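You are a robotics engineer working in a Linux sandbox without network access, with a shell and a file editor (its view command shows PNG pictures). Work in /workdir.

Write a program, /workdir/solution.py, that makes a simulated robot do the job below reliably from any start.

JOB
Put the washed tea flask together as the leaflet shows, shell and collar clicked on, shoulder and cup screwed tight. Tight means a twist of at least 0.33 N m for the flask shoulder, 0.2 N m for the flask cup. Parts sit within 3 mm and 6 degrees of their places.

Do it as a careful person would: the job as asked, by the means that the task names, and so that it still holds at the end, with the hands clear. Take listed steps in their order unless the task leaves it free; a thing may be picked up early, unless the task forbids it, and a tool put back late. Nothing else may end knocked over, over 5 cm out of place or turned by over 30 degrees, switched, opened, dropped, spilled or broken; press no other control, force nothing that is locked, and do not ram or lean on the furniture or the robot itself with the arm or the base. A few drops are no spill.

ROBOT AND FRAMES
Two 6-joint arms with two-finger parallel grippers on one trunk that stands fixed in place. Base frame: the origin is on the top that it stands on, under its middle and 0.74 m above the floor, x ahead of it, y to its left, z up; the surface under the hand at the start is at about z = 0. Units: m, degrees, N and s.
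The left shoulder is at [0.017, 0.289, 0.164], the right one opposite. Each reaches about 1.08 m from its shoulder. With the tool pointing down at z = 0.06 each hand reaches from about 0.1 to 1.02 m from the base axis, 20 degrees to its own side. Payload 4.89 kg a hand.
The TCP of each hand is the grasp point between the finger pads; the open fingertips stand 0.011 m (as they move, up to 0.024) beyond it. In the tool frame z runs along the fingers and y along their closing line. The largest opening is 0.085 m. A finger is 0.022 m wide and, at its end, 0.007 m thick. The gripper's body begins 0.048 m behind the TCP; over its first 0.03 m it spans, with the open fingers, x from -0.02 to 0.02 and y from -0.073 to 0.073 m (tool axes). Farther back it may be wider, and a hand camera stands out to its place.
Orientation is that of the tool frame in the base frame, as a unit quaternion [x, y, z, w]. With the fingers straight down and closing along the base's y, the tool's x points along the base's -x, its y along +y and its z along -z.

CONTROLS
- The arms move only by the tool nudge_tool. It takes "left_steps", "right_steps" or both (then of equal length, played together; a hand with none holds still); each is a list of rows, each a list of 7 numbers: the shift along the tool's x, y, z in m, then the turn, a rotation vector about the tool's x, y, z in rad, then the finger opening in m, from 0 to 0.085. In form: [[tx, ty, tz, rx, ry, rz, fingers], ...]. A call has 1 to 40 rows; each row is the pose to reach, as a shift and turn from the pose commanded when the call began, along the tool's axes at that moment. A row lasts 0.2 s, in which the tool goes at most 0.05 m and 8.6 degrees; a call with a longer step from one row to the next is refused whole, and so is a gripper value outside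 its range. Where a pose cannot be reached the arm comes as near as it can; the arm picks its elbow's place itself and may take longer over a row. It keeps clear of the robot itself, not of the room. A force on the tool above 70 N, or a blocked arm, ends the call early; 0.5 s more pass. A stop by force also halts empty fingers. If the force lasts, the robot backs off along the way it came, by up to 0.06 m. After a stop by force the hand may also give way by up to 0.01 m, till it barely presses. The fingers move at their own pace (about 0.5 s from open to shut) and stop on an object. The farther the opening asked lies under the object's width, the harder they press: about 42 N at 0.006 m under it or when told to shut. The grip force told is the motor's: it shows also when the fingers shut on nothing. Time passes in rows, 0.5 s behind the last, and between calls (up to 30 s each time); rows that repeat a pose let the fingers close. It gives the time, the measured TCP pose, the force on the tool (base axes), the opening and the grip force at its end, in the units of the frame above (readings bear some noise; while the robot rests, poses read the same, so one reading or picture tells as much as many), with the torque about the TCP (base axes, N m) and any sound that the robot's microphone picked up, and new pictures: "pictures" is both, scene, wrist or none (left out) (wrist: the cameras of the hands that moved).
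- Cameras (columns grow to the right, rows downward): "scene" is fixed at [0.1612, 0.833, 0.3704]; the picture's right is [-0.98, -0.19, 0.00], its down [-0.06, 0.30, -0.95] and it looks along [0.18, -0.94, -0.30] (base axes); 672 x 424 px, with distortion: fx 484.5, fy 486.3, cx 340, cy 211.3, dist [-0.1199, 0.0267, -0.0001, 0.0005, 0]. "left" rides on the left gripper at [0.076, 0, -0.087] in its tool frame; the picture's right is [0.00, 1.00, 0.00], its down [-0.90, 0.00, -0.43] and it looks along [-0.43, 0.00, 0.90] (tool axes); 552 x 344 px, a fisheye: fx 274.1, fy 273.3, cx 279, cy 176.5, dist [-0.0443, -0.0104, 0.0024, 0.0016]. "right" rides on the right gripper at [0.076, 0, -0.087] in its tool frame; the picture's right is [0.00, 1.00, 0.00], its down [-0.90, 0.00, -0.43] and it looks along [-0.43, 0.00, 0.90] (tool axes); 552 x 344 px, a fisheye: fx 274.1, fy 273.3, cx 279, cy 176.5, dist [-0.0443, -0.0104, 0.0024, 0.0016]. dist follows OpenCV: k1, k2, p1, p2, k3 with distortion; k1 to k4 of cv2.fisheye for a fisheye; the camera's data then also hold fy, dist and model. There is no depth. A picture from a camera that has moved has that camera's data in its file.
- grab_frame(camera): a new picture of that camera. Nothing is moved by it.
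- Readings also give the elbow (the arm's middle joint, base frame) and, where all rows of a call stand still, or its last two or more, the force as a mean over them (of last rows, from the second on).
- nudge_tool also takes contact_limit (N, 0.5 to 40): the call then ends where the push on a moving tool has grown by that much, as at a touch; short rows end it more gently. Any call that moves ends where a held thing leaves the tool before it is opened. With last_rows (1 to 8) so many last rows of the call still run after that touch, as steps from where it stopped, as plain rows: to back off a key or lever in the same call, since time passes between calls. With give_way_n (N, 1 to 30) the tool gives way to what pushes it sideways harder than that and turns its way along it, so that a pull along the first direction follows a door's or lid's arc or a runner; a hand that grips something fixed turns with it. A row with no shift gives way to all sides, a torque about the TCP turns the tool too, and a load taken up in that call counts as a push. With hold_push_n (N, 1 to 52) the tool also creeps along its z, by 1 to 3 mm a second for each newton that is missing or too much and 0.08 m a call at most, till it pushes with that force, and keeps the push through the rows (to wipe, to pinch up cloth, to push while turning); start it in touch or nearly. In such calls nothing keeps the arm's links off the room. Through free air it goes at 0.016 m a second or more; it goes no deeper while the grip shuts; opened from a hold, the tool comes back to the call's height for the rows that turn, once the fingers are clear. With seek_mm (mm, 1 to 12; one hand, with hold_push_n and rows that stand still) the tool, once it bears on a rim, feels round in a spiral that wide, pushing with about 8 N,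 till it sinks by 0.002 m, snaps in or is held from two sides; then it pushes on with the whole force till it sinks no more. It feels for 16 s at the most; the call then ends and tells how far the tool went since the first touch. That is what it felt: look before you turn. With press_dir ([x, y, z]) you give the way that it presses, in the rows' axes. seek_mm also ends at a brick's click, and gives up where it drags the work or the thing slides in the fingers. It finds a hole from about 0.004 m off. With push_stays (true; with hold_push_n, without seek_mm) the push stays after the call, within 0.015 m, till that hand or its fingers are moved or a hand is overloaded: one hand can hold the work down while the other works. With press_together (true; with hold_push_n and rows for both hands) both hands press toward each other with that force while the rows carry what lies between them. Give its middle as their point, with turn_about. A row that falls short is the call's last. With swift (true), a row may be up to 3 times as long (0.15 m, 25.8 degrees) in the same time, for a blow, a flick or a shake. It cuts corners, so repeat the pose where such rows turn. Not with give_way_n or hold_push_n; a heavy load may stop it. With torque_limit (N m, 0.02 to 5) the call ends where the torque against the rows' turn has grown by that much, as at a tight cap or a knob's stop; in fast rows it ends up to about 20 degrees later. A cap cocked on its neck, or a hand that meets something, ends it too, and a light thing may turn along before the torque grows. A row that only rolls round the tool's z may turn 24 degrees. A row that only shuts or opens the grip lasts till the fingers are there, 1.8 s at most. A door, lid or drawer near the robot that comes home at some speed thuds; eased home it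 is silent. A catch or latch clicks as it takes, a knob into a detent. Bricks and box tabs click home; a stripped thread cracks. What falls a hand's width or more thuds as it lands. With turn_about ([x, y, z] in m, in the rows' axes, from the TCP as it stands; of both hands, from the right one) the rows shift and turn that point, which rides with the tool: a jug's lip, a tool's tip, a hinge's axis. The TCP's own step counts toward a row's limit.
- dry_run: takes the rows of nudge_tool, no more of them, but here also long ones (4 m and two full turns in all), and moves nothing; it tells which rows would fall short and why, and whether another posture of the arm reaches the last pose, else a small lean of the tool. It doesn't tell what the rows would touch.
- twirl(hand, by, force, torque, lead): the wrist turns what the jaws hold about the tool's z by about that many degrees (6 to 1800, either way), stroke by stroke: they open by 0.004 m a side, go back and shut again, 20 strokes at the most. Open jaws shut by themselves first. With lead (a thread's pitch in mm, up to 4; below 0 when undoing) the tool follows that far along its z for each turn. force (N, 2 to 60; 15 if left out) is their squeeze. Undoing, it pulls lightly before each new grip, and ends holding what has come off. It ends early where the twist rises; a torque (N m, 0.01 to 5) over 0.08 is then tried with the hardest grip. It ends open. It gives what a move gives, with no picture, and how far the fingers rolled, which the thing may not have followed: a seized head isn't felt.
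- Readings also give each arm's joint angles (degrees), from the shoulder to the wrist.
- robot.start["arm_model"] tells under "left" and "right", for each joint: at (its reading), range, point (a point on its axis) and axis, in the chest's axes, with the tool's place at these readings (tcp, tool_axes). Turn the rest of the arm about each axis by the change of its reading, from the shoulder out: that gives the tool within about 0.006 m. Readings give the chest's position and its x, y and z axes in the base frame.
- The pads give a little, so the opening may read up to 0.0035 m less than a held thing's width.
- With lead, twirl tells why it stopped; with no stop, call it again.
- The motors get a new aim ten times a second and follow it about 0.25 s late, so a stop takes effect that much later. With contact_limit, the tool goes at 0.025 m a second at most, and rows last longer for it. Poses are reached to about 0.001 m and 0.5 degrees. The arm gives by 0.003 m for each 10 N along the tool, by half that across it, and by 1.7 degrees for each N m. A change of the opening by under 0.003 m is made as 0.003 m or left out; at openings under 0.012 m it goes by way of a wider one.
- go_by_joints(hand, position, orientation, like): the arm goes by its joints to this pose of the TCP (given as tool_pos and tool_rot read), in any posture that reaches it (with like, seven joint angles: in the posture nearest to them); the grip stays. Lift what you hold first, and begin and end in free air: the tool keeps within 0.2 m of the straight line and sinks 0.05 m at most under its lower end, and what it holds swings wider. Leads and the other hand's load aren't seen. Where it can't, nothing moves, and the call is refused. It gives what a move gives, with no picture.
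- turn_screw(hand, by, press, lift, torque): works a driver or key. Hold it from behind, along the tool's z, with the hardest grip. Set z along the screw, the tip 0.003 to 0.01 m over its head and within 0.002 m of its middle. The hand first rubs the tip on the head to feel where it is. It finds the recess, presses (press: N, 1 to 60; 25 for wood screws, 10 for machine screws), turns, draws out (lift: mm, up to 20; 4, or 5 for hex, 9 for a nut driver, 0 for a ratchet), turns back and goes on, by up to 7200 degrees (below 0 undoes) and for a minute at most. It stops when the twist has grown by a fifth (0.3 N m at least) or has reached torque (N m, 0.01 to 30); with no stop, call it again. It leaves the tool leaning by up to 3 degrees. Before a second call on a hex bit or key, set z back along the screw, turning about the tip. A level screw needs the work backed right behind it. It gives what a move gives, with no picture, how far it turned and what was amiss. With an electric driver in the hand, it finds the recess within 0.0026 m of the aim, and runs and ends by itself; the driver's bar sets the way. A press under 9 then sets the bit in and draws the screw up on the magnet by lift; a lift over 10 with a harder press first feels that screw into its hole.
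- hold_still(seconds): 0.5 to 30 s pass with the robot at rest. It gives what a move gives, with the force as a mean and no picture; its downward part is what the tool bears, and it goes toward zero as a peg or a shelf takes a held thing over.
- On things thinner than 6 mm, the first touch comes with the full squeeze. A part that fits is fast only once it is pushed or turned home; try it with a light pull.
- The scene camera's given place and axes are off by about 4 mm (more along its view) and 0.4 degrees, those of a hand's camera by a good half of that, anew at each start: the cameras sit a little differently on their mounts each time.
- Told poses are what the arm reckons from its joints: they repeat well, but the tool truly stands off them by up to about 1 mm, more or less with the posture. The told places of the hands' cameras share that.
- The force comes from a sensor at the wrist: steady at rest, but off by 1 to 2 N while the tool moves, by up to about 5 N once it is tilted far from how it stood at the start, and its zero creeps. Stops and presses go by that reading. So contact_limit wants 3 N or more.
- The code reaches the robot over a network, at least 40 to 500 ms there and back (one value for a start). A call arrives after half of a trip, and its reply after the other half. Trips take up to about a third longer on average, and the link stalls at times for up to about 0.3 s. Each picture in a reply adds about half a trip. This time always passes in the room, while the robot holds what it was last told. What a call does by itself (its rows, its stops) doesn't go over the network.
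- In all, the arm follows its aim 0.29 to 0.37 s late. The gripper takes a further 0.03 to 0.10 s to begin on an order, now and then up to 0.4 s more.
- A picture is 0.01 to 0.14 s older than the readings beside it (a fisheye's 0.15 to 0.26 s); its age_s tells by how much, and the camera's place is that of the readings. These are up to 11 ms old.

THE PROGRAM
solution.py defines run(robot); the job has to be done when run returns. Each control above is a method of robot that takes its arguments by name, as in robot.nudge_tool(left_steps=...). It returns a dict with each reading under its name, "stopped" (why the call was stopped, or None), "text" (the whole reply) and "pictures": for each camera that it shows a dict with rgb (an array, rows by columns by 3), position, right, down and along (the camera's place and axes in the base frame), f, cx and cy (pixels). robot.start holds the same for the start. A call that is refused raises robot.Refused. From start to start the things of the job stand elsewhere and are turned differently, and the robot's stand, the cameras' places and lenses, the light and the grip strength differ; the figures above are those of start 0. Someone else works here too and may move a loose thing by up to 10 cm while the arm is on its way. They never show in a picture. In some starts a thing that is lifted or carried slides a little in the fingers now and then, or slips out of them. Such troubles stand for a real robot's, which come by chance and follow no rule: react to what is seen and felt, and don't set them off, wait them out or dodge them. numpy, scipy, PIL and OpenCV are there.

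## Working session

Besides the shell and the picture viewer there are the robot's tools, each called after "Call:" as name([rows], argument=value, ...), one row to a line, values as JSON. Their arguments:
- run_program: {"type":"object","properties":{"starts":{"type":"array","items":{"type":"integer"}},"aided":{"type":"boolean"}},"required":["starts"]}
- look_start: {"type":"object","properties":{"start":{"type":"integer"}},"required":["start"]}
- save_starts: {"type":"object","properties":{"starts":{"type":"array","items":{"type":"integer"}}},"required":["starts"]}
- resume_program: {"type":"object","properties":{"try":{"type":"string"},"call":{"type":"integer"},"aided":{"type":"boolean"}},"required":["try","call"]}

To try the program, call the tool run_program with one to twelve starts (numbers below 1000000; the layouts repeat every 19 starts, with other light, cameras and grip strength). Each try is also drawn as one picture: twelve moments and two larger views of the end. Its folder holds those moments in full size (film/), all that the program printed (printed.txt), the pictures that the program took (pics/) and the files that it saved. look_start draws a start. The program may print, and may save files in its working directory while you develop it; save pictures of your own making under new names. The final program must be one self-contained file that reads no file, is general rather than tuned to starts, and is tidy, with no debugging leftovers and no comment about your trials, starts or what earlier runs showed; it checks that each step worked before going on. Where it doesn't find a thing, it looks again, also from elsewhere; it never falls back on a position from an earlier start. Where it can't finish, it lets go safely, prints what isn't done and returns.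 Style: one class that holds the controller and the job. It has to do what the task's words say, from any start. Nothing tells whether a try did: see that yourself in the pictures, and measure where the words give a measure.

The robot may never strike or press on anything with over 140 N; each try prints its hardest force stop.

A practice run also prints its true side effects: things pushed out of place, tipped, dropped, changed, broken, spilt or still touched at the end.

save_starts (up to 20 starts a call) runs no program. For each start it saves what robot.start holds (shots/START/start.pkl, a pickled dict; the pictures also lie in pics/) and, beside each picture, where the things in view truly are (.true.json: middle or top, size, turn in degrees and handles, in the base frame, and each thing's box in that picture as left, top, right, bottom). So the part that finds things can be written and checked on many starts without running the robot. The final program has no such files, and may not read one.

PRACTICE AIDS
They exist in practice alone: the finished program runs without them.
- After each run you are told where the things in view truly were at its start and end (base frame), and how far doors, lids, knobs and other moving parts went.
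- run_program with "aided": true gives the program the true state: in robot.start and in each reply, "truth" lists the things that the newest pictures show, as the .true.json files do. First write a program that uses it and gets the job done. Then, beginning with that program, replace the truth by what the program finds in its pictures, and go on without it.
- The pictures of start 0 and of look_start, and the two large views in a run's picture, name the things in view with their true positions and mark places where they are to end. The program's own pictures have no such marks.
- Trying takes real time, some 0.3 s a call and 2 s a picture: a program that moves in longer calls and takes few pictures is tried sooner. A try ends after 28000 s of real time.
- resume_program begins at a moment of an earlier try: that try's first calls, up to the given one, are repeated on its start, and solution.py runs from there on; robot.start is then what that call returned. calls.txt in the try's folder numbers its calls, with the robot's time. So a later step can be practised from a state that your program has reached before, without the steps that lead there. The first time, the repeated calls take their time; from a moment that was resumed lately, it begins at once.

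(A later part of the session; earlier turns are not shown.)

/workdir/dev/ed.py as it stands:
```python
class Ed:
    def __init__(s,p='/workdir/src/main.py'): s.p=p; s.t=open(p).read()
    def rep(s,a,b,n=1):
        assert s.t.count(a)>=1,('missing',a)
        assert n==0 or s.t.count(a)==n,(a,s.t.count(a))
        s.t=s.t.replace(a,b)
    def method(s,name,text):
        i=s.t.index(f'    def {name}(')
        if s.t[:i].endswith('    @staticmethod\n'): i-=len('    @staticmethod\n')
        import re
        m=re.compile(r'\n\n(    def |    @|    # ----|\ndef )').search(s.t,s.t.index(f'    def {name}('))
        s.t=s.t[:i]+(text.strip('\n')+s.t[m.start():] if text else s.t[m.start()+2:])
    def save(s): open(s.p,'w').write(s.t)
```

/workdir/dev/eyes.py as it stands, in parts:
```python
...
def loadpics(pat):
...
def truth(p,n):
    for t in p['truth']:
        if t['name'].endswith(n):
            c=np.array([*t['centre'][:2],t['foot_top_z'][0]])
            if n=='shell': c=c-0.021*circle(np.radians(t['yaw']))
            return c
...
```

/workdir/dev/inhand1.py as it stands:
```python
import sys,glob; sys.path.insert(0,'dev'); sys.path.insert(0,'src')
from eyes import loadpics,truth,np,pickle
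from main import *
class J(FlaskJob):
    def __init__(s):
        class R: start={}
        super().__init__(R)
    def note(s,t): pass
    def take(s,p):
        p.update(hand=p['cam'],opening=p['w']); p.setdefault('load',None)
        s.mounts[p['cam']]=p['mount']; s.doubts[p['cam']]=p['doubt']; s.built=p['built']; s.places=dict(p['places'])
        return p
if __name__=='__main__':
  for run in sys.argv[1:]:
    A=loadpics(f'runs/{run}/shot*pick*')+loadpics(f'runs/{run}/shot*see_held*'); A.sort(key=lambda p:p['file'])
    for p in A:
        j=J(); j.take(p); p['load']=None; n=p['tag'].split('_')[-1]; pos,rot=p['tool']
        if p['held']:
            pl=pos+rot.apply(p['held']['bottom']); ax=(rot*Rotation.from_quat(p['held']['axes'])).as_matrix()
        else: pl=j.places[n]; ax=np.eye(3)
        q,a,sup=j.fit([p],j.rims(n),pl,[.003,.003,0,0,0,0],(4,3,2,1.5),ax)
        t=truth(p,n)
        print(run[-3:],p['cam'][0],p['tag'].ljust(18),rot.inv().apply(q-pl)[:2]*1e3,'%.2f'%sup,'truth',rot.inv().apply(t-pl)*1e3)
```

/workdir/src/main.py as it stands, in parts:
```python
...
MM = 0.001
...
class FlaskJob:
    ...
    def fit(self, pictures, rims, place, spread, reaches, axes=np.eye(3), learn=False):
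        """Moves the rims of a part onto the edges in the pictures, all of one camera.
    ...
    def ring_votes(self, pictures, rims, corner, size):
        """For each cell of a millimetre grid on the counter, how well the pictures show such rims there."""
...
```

```bash
cd /workdir; for s in 114 115 116 117 118 119; do echo "== $s"; grep -B3 -A1 -E "^\[[0-9.]+\] shot [0-9]+ survey" runs/027_start$s/log.txt | grep -E "offset|located" | cut -c1-80 | head -8; grep "survey errors" runs/027_start$s/log.txt | cut -c1-260; done; echo; grep -A40 "===== shell" runs/027_start117/log.txt | grep -v "shot\|located" | cut -c1-150 | sed -n '8,26p'
```

```text
== 114
[576.2] offset foot [ 0.9  1.  -0. ] support 0.15
[71.6] survey errors shoulder [-0.1  1.2  0. ] pad [-0.6  0.1  0. ] shell [0.1 1.7 0. ] seal [-0.7 -0.   0. ] foot [0.1 1.2 0. ] cup [-0.1  0.8  0. ] cork [-0.7  0.   0. ] collar [-0.2  1.3  0. ] liner [0.4 1.9 0. ] strainer [-0.7 -0.1  0. ] handle 1
[642.6] survey errors foot [-0.   0.9  0. ] handle 32
== 115
[701.7] offset foot [-0.4 -0.   0. ] support 0.21
[86.5] survey errors shoulder [ 1.1 -1.   0. ] pad [ 0.1 -0.5  0. ] shell [ 1.6 -0.3  0. ] seal [-0.4 -0.5  0. ] foot [ 1.7 -1.2  0. ] cup [ 1.5 -0.8  0. ] cork [-0.4 -0.   0. ] collar [ 0.6 -0.3  0. ] liner [-0.1 -0.3  0. ] strainer [-0.1 -0.4 -4. ] handle -3
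[783.5] survey errors foot [-0.5  0.4  0. ] handle 92
== 116
[753.0] offset strainer [-0.7  1.1 -0. ] support 0.28
[78.7] survey errors shoulder [-0.3 -1.7  0. ] pad [-0.7 -0.6  0. ] shell [-0.6 -1.1  0. ] seal [-0.8 -0.6  0. ] foot [ 0.  -1.1  0. ] cup [-0.2 -1.5  0. ] cork [-0.5 -0.6  0. ] collar [-0.5 -2.   0. ] liner [ 0.9 -0.2  0. ] strainer [-0.6 -4.2  0. ] handle 1
[828.8] survey errors strainer [-0.5 -0.9 -4. ] handle 4
== 117
[77.1] survey errors shoulder [ 0.1 -0.7  0. ] pad [ 0.7 -0.4  0. ] shell [ 0.5 -0.5  0. ] seal [1.1 0.3 0. ] foot [ 0.3 -1.3  0. ] cup [-0.1 -1.4  0. ] cork [ 0.9 -0.   0. ] collar [ 0.3 -0.6  0. ] liner [ 0.7 -0.2  0. ] strainer [ 0.9 -0.2  0. ] handle 2
== 118
[810.0] located cup support 0.67
[810.0] offset cup [ 0.1 -0.1  0. ] support 0.72
[810.0] offset cup [ 1.7 -0.6 -0. ] support 0.32
[69.8] survey errors shoulder [ 0.3 -1.2  0. ] pad [0.2 0.  0. ] shell [ 0.9 -1.   0. ] seal [0.1 0.1 0. ] foot [0.8 0.4 0. ] cup [-0.1 -2.1  0. ] cork [0.1 0.1 0. ] collar [-0.2 -1.   0. ] liner [1.3 0.1 0. ] strainer [-0. -0.  0.] handle 3
[875.9] survey errors cup [ 0.1 -2.   0. ] handle -2
== 119
[413.6] offset shoulder [-0.1  0.8  0. ] support 0.09
[69.5] survey errors shoulder [-0.5  0.4 -4. ] pad [-0.1 -0.   0. ] shell [-0.8  0.7  0. ] seal [-0.8 -0.1  0. ] foot [0.1 0.3 0. ] cup [-0.6  1.2  0. ] cork [-0.4  0.1  0. ] collar [-0.6  0.3  0. ] liner [ 0.3 -0.   0. ] strainer [-0.6 -0.4  0. ] handle 0
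[481.6] survey errors shoulder [-0.4  0.6  0. ] handle 1

[208.4] offset shell [ 0.2 -0.2  0. ] support 0.78
[208.4] offset shell [-0.1 -0.1 -0. ] support 0.63
[208.4] offset shell [0.1 0.1 0. ] support 0.80
[208.4] locate error right shell [ 0.5 -0.9  0. ] mount [-1.1 -2.2 -3.  -4.3 -0.6 -2.2]
[219.4] offset shell [-0.3 -0.1  0. ] support 0.57
[226.0] in hand free shell [ 0.4 -1.1 -1.3] axis [-0.2  0. ] support 0.47
[226.0] in hand flat shell [-0.2 -1.  -0. ] support 0.35
[226.0] held shell true-believed [0.7 0.6 0. ] tilt 0 w 0.0041 gf 39.4
[233.1] offset foot [ 0.3 -0.1 -0. ] support 0.77
[237.2] in hand free shell [-0.3  0.   1.5] axis [ 0.3 -0. ] support 0.47
[237.2] in hand flat shell [ 1.2 -1.9 -0. ] support 0.46
[237.2] held shell true-believed [-0.6  1.9  3.7] tilt 0 w 0.0041 gf 39.0
[243.2] shell stops 9.2 mm over its rest, off [-0.9 -0.1] F [-0.5  0.1  0.2] T [-0.09  0.13  0.02]
[249.8] shell stops 11.1 mm over its rest, off [ 1.3 -0.3] F [-0.1  0.5 -0.6] T [-0.04 -0.01 -0.01]
[256.5] shell stops 11.6 mm over its rest, off [0.7 1. ] F [0.1 0.7 0. ] T [-0.09  0.03 -0.01]
[263.4] shell stops 9.6 mm over its rest, off [-0.3  1.3] F [-0.2  0.4 -0.1] T [-0.06 -0.02 -0.01]
[270.6] shell stops 4.5 mm over its rest, off [-0.5  0.3] F [-0.3  0.7  3.1] T [-0.16 -0.01 -0.02]
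[278.4] shell stops 4.8 mm over its rest, off [-0.3 -0.6] F [-0.7  0.7  1.5] T [-0.09  0.02  0.  ]
[285.1] shell stops 4.4 mm over its rest, off [ 0.7 -1.7] F [-1.2  0.7  1.7] T [-0.06 -0.02  0.01]
```

```bash
cd /workdir; grep -h "offset strainer" runs/027_start11[56]/log.txt | tail -12 | cut -c1-70; python dev/over.py 3 4 215 20 345 170 'runs/027_start116/shot*locate_strainer*' 'runs/027_start116/shot*pick_strainer*' 'runs/027_start115/shot*locate_strainer*' 'runs/027_start115/shot*pick_strainer*'; cp view/m.png view/m1.png;  python dev/over.py 2.4 4 200 0 362 170 'runs/027_start118/shot*locate_cup*'; python -c "
import cv2,numpy as np
a=cv2.imread('view/m1.png');b=cv2.imread('view/m.png');w=min(a.shape[1],b.shape[1]);cv2.imwrite('view/m.png',np.vstack([a[:,:w],b[:,:w]]))"
```

```text
[910.8] offset strainer [-0.6  0.6  0. ] support 0.33
[919.0] offset strainer [-0.3  0.1  0. ] support 0.69
[919.0] offset strainer [-0.2  0.2  0. ] support 0.31
[919.0] offset strainer [ 0.2 -0.3  0. ] support 0.61
[930.1] offset strainer [2.2 0.  0. ] support 0.32
[753.0] offset strainer [-0.7  1.1 -0. ] support 0.28
[838.4] offset strainer [ 0.1 -0.3 -0. ] support 0.37
[845.4] offset strainer [0.  0.4 0. ] support 0.70
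[845.4] offset strainer [ 0.2 -0.5  0. ] support 0.39
[845.4] offset strainer [0.1 0.2 0. ] support 0.68
[855.9] offset strainer [2.9 0.1 0. ] support 0.29
```

View /workdir/view/m.png

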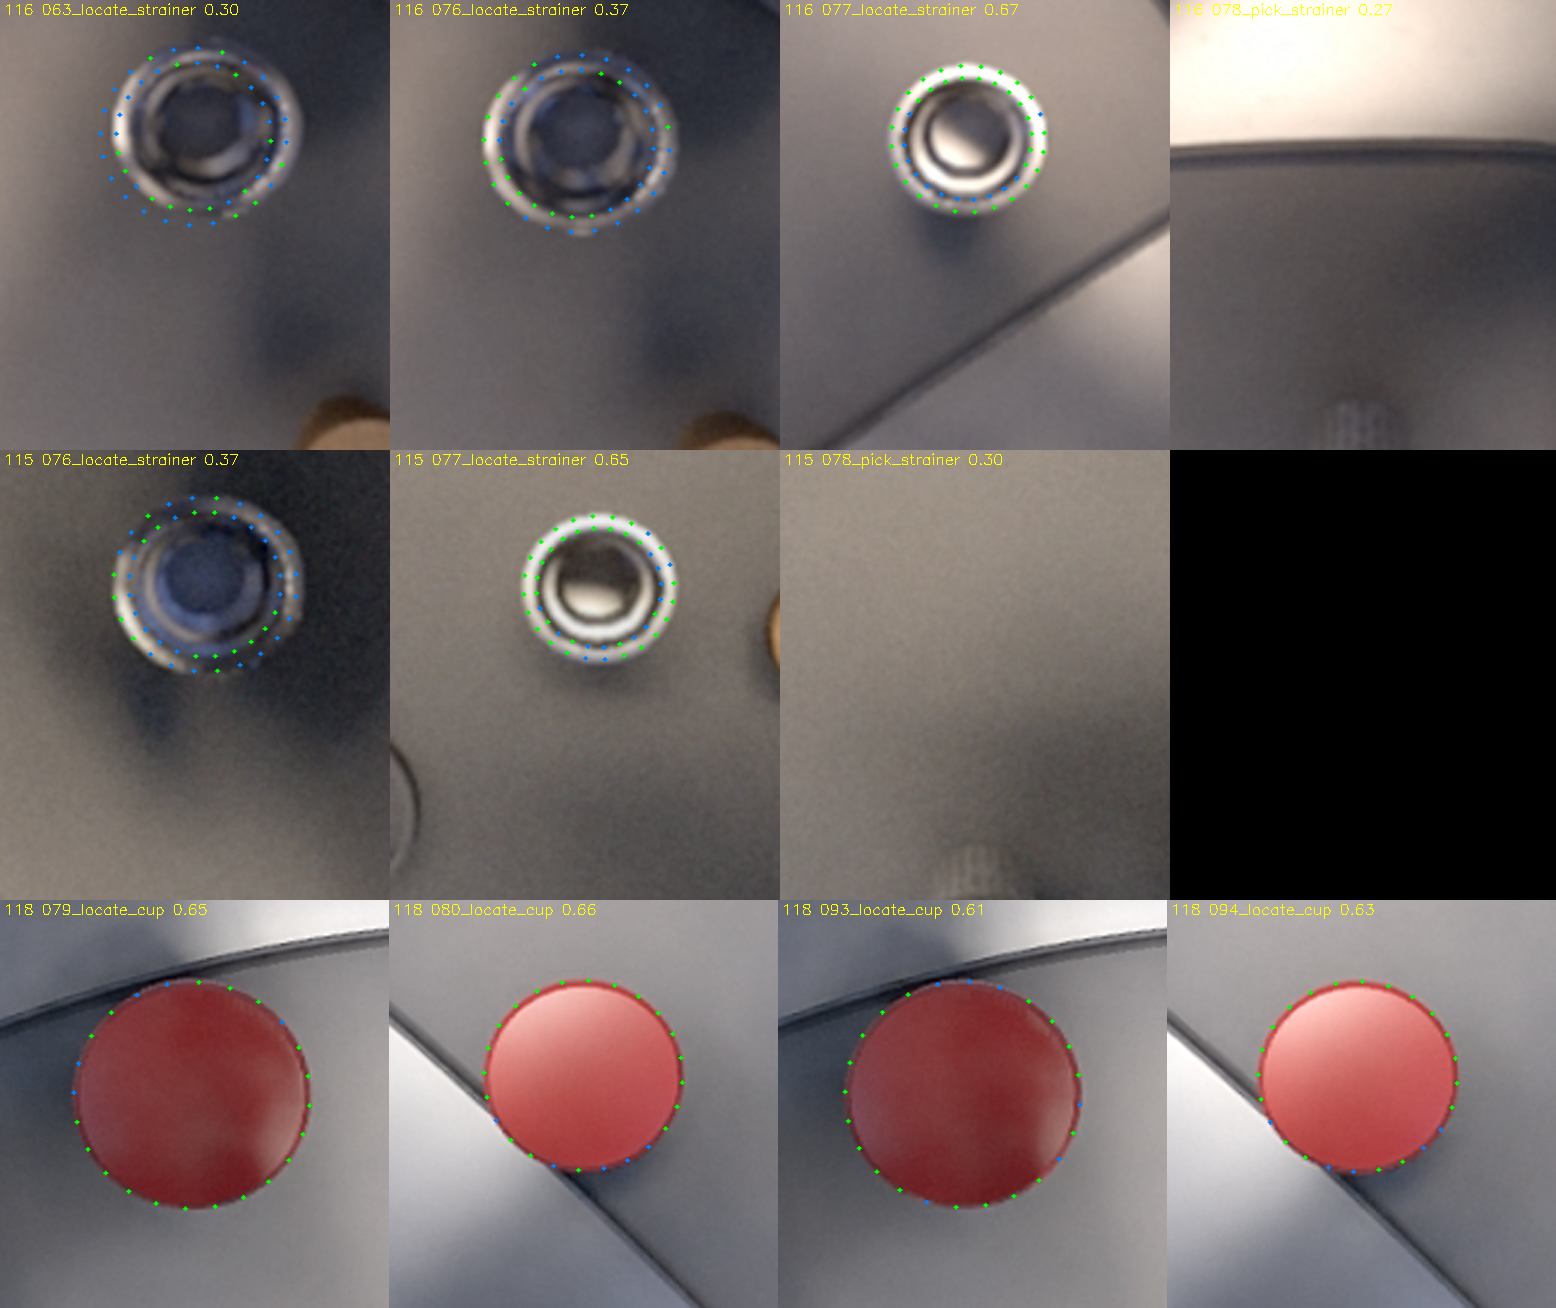

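```bash
cd /workdir; python - <<'E'
import sys; sys.path.insert(0,'/workdir/dev')
from ed import Ed
e=Ed()
e.rep('rims=[(27.7, 66.5), (30.1, 0)]','rims=[(27.7, 66.5), (26, 69), (30.1, 0)]')
e.rep('''    def offset(self, picture, name):''','''    def measure(self, pictures, name, level):
        """The place near its known one at which the pictures show a thing best, and how well."""
        rims = self.rims(name)
        corner = np.array([*(self.places[name][:2] - 0.02), level])
        cell = cv2.minMaxLoc(self.ring_votes(pictures, rims, corner, (41, 41)))[3]
        place, _, support = self.fit(pictures, rims, corner + MM * np.array([*cell, 0]), LEVEL, (3, 2, 1.5, 1.5))
        return support, place

    def offset(self, picture, name):''')
e.rep('TRAY = 0.004\n','TRAY = 0.004\nLEVEL = [0.004, 0.004, 0, 0, 0, 0]\n')
e.rep('ring_votes(pictures, rims[rims[:, 1] > 0.005], corner','ring_votes(pictures, rims, corner')
e.rep('''        votes, looks = 0, 0.5 * len(rims)
''','''        rims = rims[rims[:, 1] > 0.005]
        votes, looks = 0, 0.5 * len(rims)
''')
e.save()
E
cat > dev/loc1.py <<'E'
import sys,glob; sys.path.insert(0,'dev'); sys.path.insert(0,'src')
from inhand1 import *
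R={}
for run in sys.argv[1:]:
    A=loadpics(f'{run}/shot*locate*')
    for a,b in zip(A,A[1:]):
        if a['tag']!=b['tag'] or int(b['file'].split('shot_')[1][:3])-int(a['file'].split('shot_')[1][:3])!=1: continue
        n=a['tag'].split('_')[-1]; j=J(); j.take(b); j.take(a); t=truth(a,n)
        if t is None: continue
        z=0.0 if t[2]<0.002 else 0.004
        s1,p1=j.measure([a,b],n,z); s0,p0=j.measure([a,b],n,0.004-z)
        pz,_,_=j.fit([a,b],j.rims(n),p1,[.004,.004,.004,0,0,0],(2,2,1.5,1.5))
        j.places[n]=p1
        each=[j.fit([q],j.rims(n),p1,LEVEL,(2,1.5))[2] for q in (a,b)]
        R.setdefault(n if n!='foot' else 'on '+a['built'][-1],[]).append(f'{s1:.2f}/{s0:.2f}({(pz[2]-z)*1e3:.1f})[{min(each):.2f}]')
for n,v in R.items(): print(n.ljust(11),*v)
E
time python dev/loc1.py runs/026* runs/027*
```

```text
on foot     0.77/0.71(0.0)[0.71] 0.76/0.60(-0.6)[0.70] 0.82/0.70(0.3)[0.71] 0.73/0.71(1.1)[0.70] 0.75/0.68(1.0)[0.71] 0.80/0.71(1.4)[0.72] 0.74/0.67(1.2)[0.62] 0.75/0.73(0.8)[0.72]
pad         0.88/0.57(-0.5)[0.84] 0.89/0.38(0.2)[0.83] 0.89/0.30(-0.1)[0.86] 0.82/0.77(-1.1)[0.69] 0.87/0.63(-0.5)[0.83] 0.90/0.63(-0.4)[0.85] 0.78/0.48(-1.0)[0.86] 0.86/0.36(-0.4)[0.82]
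on pad      0.71/0.68(-0.1)[0.66] 0.83/0.69(0.5)[0.77] 0.73/0.72(1.6)[0.76] 0.72/0.69(1.2)[0.65] 0.76/0.72(1.1)[0.68] 0.73/0.70(0.5)[0.74] 0.76/0.68(1.3)[0.62] 0.76/0.66(-0.6)[0.71]
shell       0.76/0.43(-0.1)[0.68] 0.75/0.39(0.8)[0.68] 0.83/0.38(0.3)[0.71] 0.76/0.37(0.1)[0.76] 0.75/0.36(0.0)[0.68] 0.72/0.40(0.1)[0.61] 0.59/0.37(0.1)[0.65] 0.78/0.34(-0.1)[0.72]
on shell    0.84/0.33(0.6)[0.73] 0.86/0.34(0.5)[0.77] 0.90/0.28(0.5)[0.80] 0.80/0.38(0.3)[0.70] 0.81/0.38(0.3)[0.71] 0.88/0.33(0.3)[0.79] 0.85/0.31(0.5)[0.76]
liner       0.59/0.39(-0.3)[0.56] 0.65/0.35(0.4)[0.61] 0.64/0.31(-0.7)[0.61] 0.55/0.39(0.1)[0.51] 0.50/0.38(-0.4)[0.45] 0.62/0.41(-0.2)[0.63] 0.66/0.37(-0.1)[0.63]
on liner    0.56/0.37(-0.1)[0.52] 0.62/0.45(0.1)[0.60] 0.60/0.37(0.5)[0.56] 0.57/0.40(0.1)[0.52] 0.51/0.35(-0.5)[0.46] 0.65/0.35(0.0)[0.60] 0.61/0.39(0.1)[0.54]
seal        0.95/0.36(0.4)[0.91] 0.91/0.36(0.8)[0.91] 0.95/0.40(0.4)[0.91] 0.94/0.36(0.5)[0.90] 0.93/0.31(0.3)[0.87] 0.89/0.41(0.1)[0.90] 0.95/0.42(-0.0)[0.91]
on seal     0.86/0.37(0.1)[0.73] 0.84/0.32(0.3)[0.72] 0.85/0.32(0.5)[0.76] 0.87/0.32(0.4)[0.77] 0.84/0.34(0.4)[0.77] 0.87/0.32(0.6)[0.75] 0.90/0.30(0.2)[0.82]
shoulder    0.64/0.33(0.4)[0.61] 0.66/0.34(0.1)[0.63] 0.60/0.38(0.1)[0.54] 0.64/0.38(0.2)[0.60] 0.63/0.30(0.5)[0.59] 0.58/0.37(0.4)[0.55] 0.65/0.43(-0.2)[0.64]
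on shoulder 0.48/0.31(0.8)[0.43] 0.55/0.33(-0.1)[0.52] 0.50/0.29(0.3)[0.47] 0.53/0.35(0.4)[0.53] 0.58/0.33(0.1)[0.52]
collar      0.76/0.40(0.4)[0.66] 0.65/0.35(0.3)[0.59] 0.61/0.26(0.2)[0.48] 0.70/0.33(0.6)[0.65] 0.70/0.41(-0.1)[0.59]
on collar   0.44/0.37(1.2)[0.40] 0.56/0.31(0.3)[0.55] 0.53/0.37(1.2)[0.51] 0.54/0.34(0.3)[0.50] 0.56/0.37(0.7)[0.54]
strainer    0.66/0.42(0.8)[0.55] 0.70/0.49(-0.0)[0.55] 0.63/0.49(-0.3)[0.48] 0.71/0.40(0.1)[0.66] 0.68/0.46(-0.2)[0.57]
on strainer 0.38/0.32(-1.2)[0.35] 0.46/0.28(1.0)[0.49] 0.64/0.31(-0.1)[0.57]
cork        0.84/0.39(0.2)[0.74] 0.86/0.48(-0.8)[0.77] 0.79/0.48(-0.8)[0.63]
on cork     0.41/0.30(0.1)[0.36] 0.39/0.26(0.1)[0.37] 0.38/0.29(-0.6)[0.37]
cup         0.58/0.29(0.5)[0.52] 0.66/0.40(0.7)[0.53] 0.67/0.35(0.8)[0.58] 0.60/0.28(0.0)[0.50]
real	1m42.370s
user	1m40.837s
sys	0m0.796s
```

```bash
cd /workdir; f() { ls runs/$1/shot*locate_foot* | tail -$2 | head -2; }; python dev/over.py 1.55 4 150 0 410 215 $(f 027_start119 8) $(f 027_start119 6) $(f 027_start119 4) $(f 027_start119 2) $(f 027_start118 8) $(f 027_start118 6) $(f 027_start118 4) $(f 027_start118 2)
```

```text
(no output)
```

View /workdir/view/m.png

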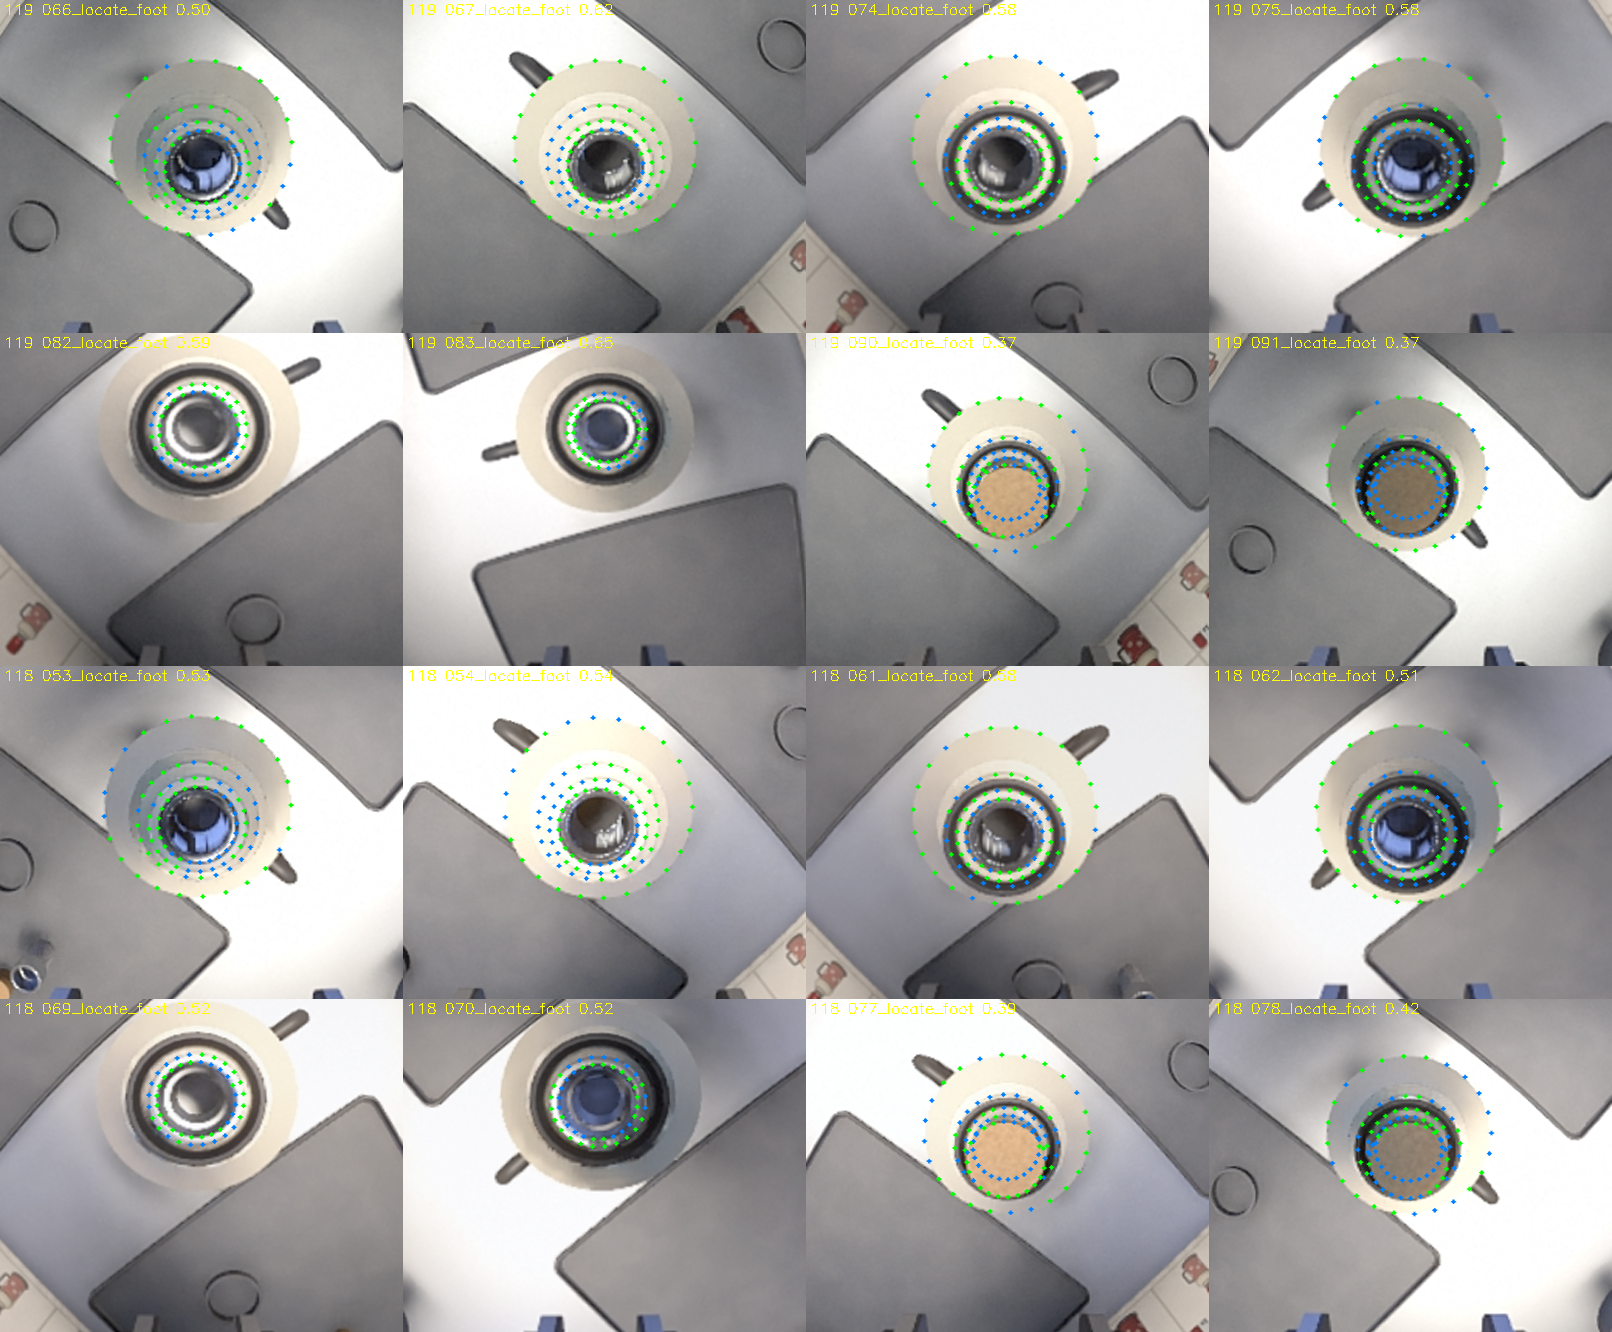

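```bash
cd /workdir; grep -A200 "===== cup" runs/027_start118/log.txt | grep -v "shot\|offset\|candid\|fitted" | tail -7 | cut -c1-200; echo; grep -A200 "===== cup" runs/027_start114/log.txt | grep -v "shot\|offset\|candid\|fitted\|located" | cut -c1-150 | awk 'NR<16 || /ran/ || NR%12==0' | head -40; echo; grep -A60 "===== shoulder" runs/027_start114/log.txt | grep -E "stops|twist|held" | cut -c1-150; echo; grep -A70 "===== shoulder" runs/027_start115/log.txt | grep -E "stops|twist|held" | cut -c1-150
```

```text
[890.5] located cup support 0.68
[890.5] locate error right cup [ 0.  -1.3  0. ] mount [ 1.2  0.4  3.6 -5.2 -1.  -1.2]
[906.9] in hand free cup [ 0.2 -1.4 -0.9] axis [0.2 0.7] support 0.53
[906.9] in hand flat cup [-0.1 -0.9 -0. ] support 0.37
[906.9] held cup true-believed [0.2 0.9 0. ] tilt 0 w 0.0607 gf 37.5
[910.2]    right [] stopped in row 5 (right hand): the held thing left the tool; the commanded pose is now the measured one at [0.3712, -0.3507, 0.1689] w 0.0
[910.2] TROUBLE the right hand did not get where it should (stopped in row 5 (right hand): the held thing left the tool; the commanded pose is now the measured one)

[881.6] ===== cup call 529
[898.1] locate error right foot [-0.   0.9  0. ] mount [ 0.4 -2.   2.7 -2.1 -2.   0.6]
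[910.1] locate error right cup [-0.5  1.4  0. ] mount [ 0.5 -1.9  2.7 -2.  -2.   0.6]
[926.7] in hand free cup [ 0.3  1.7 -1.2] axis [ 0.2 -0.6] support 0.43
[926.7] in hand flat cup [ 0.   1.7 -0. ] support 0.27
[926.7] held cup true-believed [-0.5 -1.6  0. ] tilt 0 w 0.0605 gf 37.7
[939.5] in hand free cup [ 0.6  0.2 -1.1] axis [ 0.1 -0.6] support 0.58
[939.5] in hand flat cup [ 0.2  0.  -0. ] support 0.32
[939.5] held cup true-believed [-0.1 -1.1 -0.4] tilt 0 w 0.0605 gf 38.4
[949.0] cup stops 0.4 mm over its rest, off [0.2 0.6] F [-0.2  0.3  1. ] T [-0.02 -0.01  0.02]
[964.1]    right ['heard: pop'] None at [0.2923, -0.0497, 0.2824] w 0.0
[966.7]    right [] stopped in row 3 (right hand): the held thing left the tool; the commanded pose is now the measured one at [0.2922, -0.0514, 0.283
[966.7] cup ran: twist 0.00 yaw 139.7 z 283.3 stopped in row 3 (right hand): the held thing left the tool; the commanded pose is now the measured one
[970.4] cup twist 0.05 yaw 133.4 at [292.2 -51.5 276.9] push 17.3
[971.8] cup twist 0.09 yaw 126.4 at [291.3 -51.3 276.2] push 17.0
[984.0] cup twist 0.07 yaw 63.4 at [291.6 -50.8 276.1] push 17.9
[1000.2] cup twist 0.07 yaw -20.6 at [291.9 -51.1 275.5] push 17.8
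[1029.8] cup ran: twist 0.16 yaw -144.4 z 250.4 None
[1069.0] cup ran: twist 0.13 yaw -144.9 z 239.6 None
[1076.7] cup twist 0.14 yaw -156.6 at [288.5 -55.7 237.9] push 20.1
[1106.1] cup ran: twist 0.14 yaw -144.8 z 232.3 None
[1142.0] cup ran: twist 0.10 yaw -144.8 z 237.2 None
[1169.7] cup ran: twist 0.09 yaw -145.0 z 233.5 None

[457.2] shot 50 see_held_shoulder
[457.2] held shoulder true-believed [-0.3 -1.3  0. ] tilt 0 w 0.054 gf 37.8
[468.6] shot 52 see_held_shoulder
[468.6] held shoulder true-believed [ 0.6 -1.4 -0.4] tilt 0 w 0.054 gf 37.9
[478.0] shoulder stops 3.4 mm over its rest, off [0.2 0. ] F [-0.5 -0.8  1.4] T [ 0.11 -0.03  0.01]
[484.2] shoulder stops 2.2 mm over its rest, off [0.6 0.6] F [-0.7  0.2  0.8] T [-0.03 -0.08  0.02]
[510.4] shoulder ran: twist 0.04 yaw -144.9 z 207.7 None
[538.1] shoulder ran: twist 0.01 yaw -144.9 z 205.2 None
[560.2] shoulder ran: twist -0.04 yaw -0.1 z 202.7 stopped in row 21 (right hand): the torque grew by the amount asked; the commanded pose is now the 
[563.9] shoulder twist 0.35 yaw -6.0 at [289.5 -53.3 198. ] push 26.7
[565.2] shoulder twist 0.41 yaw -9.1 at [289.6 -53.  197.9] push 27.2
[566.6] shoulder twist 0.49 yaw -12.2 at [289.7 -53.  197.9] push 27.0

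[552.6] shot 50 see_held_shoulder
[552.6] held shoulder true-believed [ 0.8 -0.2  0. ] tilt 0 w 0.0536 gf 42.3
[566.9] shot 52 see_held_shoulder
[566.9] held shoulder true-believed [ 1.1 -0.1 -0.4] tilt 0 w 0.0536 gf 42.4
[578.6] shoulder stops 0.0 mm over its rest, off [-0.4  0.3] F [-1.1 -0.7  1.8] T [-0.03 -0.03  0.  ]
[612.8] shoulder ran: twist 0.02 yaw -144.9 z 207.6 None
[644.5] shoulder ran: twist 0.06 yaw -144.9 z 204.5 None
[673.7] shoulder ran: twist -0.07 yaw -48.0 z 203.0 stopped in row 28 (right hand): the torque grew by the amount asked; the commanded pose is now the
[678.1] shoulder twist 0.07 yaw -54.3 at [287.9 -78.7 201.6] push 29.0
[679.8] shoulder twist 0.17 yaw -61.2 at [289.1 -76.7 201.4] push 24.8
[681.5] shoulder twist 0.15 yaw -64.2 at [289.7 -76.5 200.7] push 26.5
[683.2] shoulder twist 0.13 yaw -67.3 at [290.8 -76.2 200.6] push 28.5
[684.9] shoulder twist 0.23 yaw -70.0 at [291.  -76.8 200.5] push 26.8
[686.6] shoulder twist 0.21 yaw -73.0 at [291.1 -77.4 200.2] push 26.6
[688.3] shoulder twist 0.41 yaw -75.7 at [291.1 -77.4 200. ] push 27.4
[690.0] shoulder twist 0.44 yaw -78.5 at [290.8 -77.7 199.9] push 27.6
[691.7] shoulder twist 0.48 yaw -81.3 at [291.  -78.  199.8] push 27.5
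```

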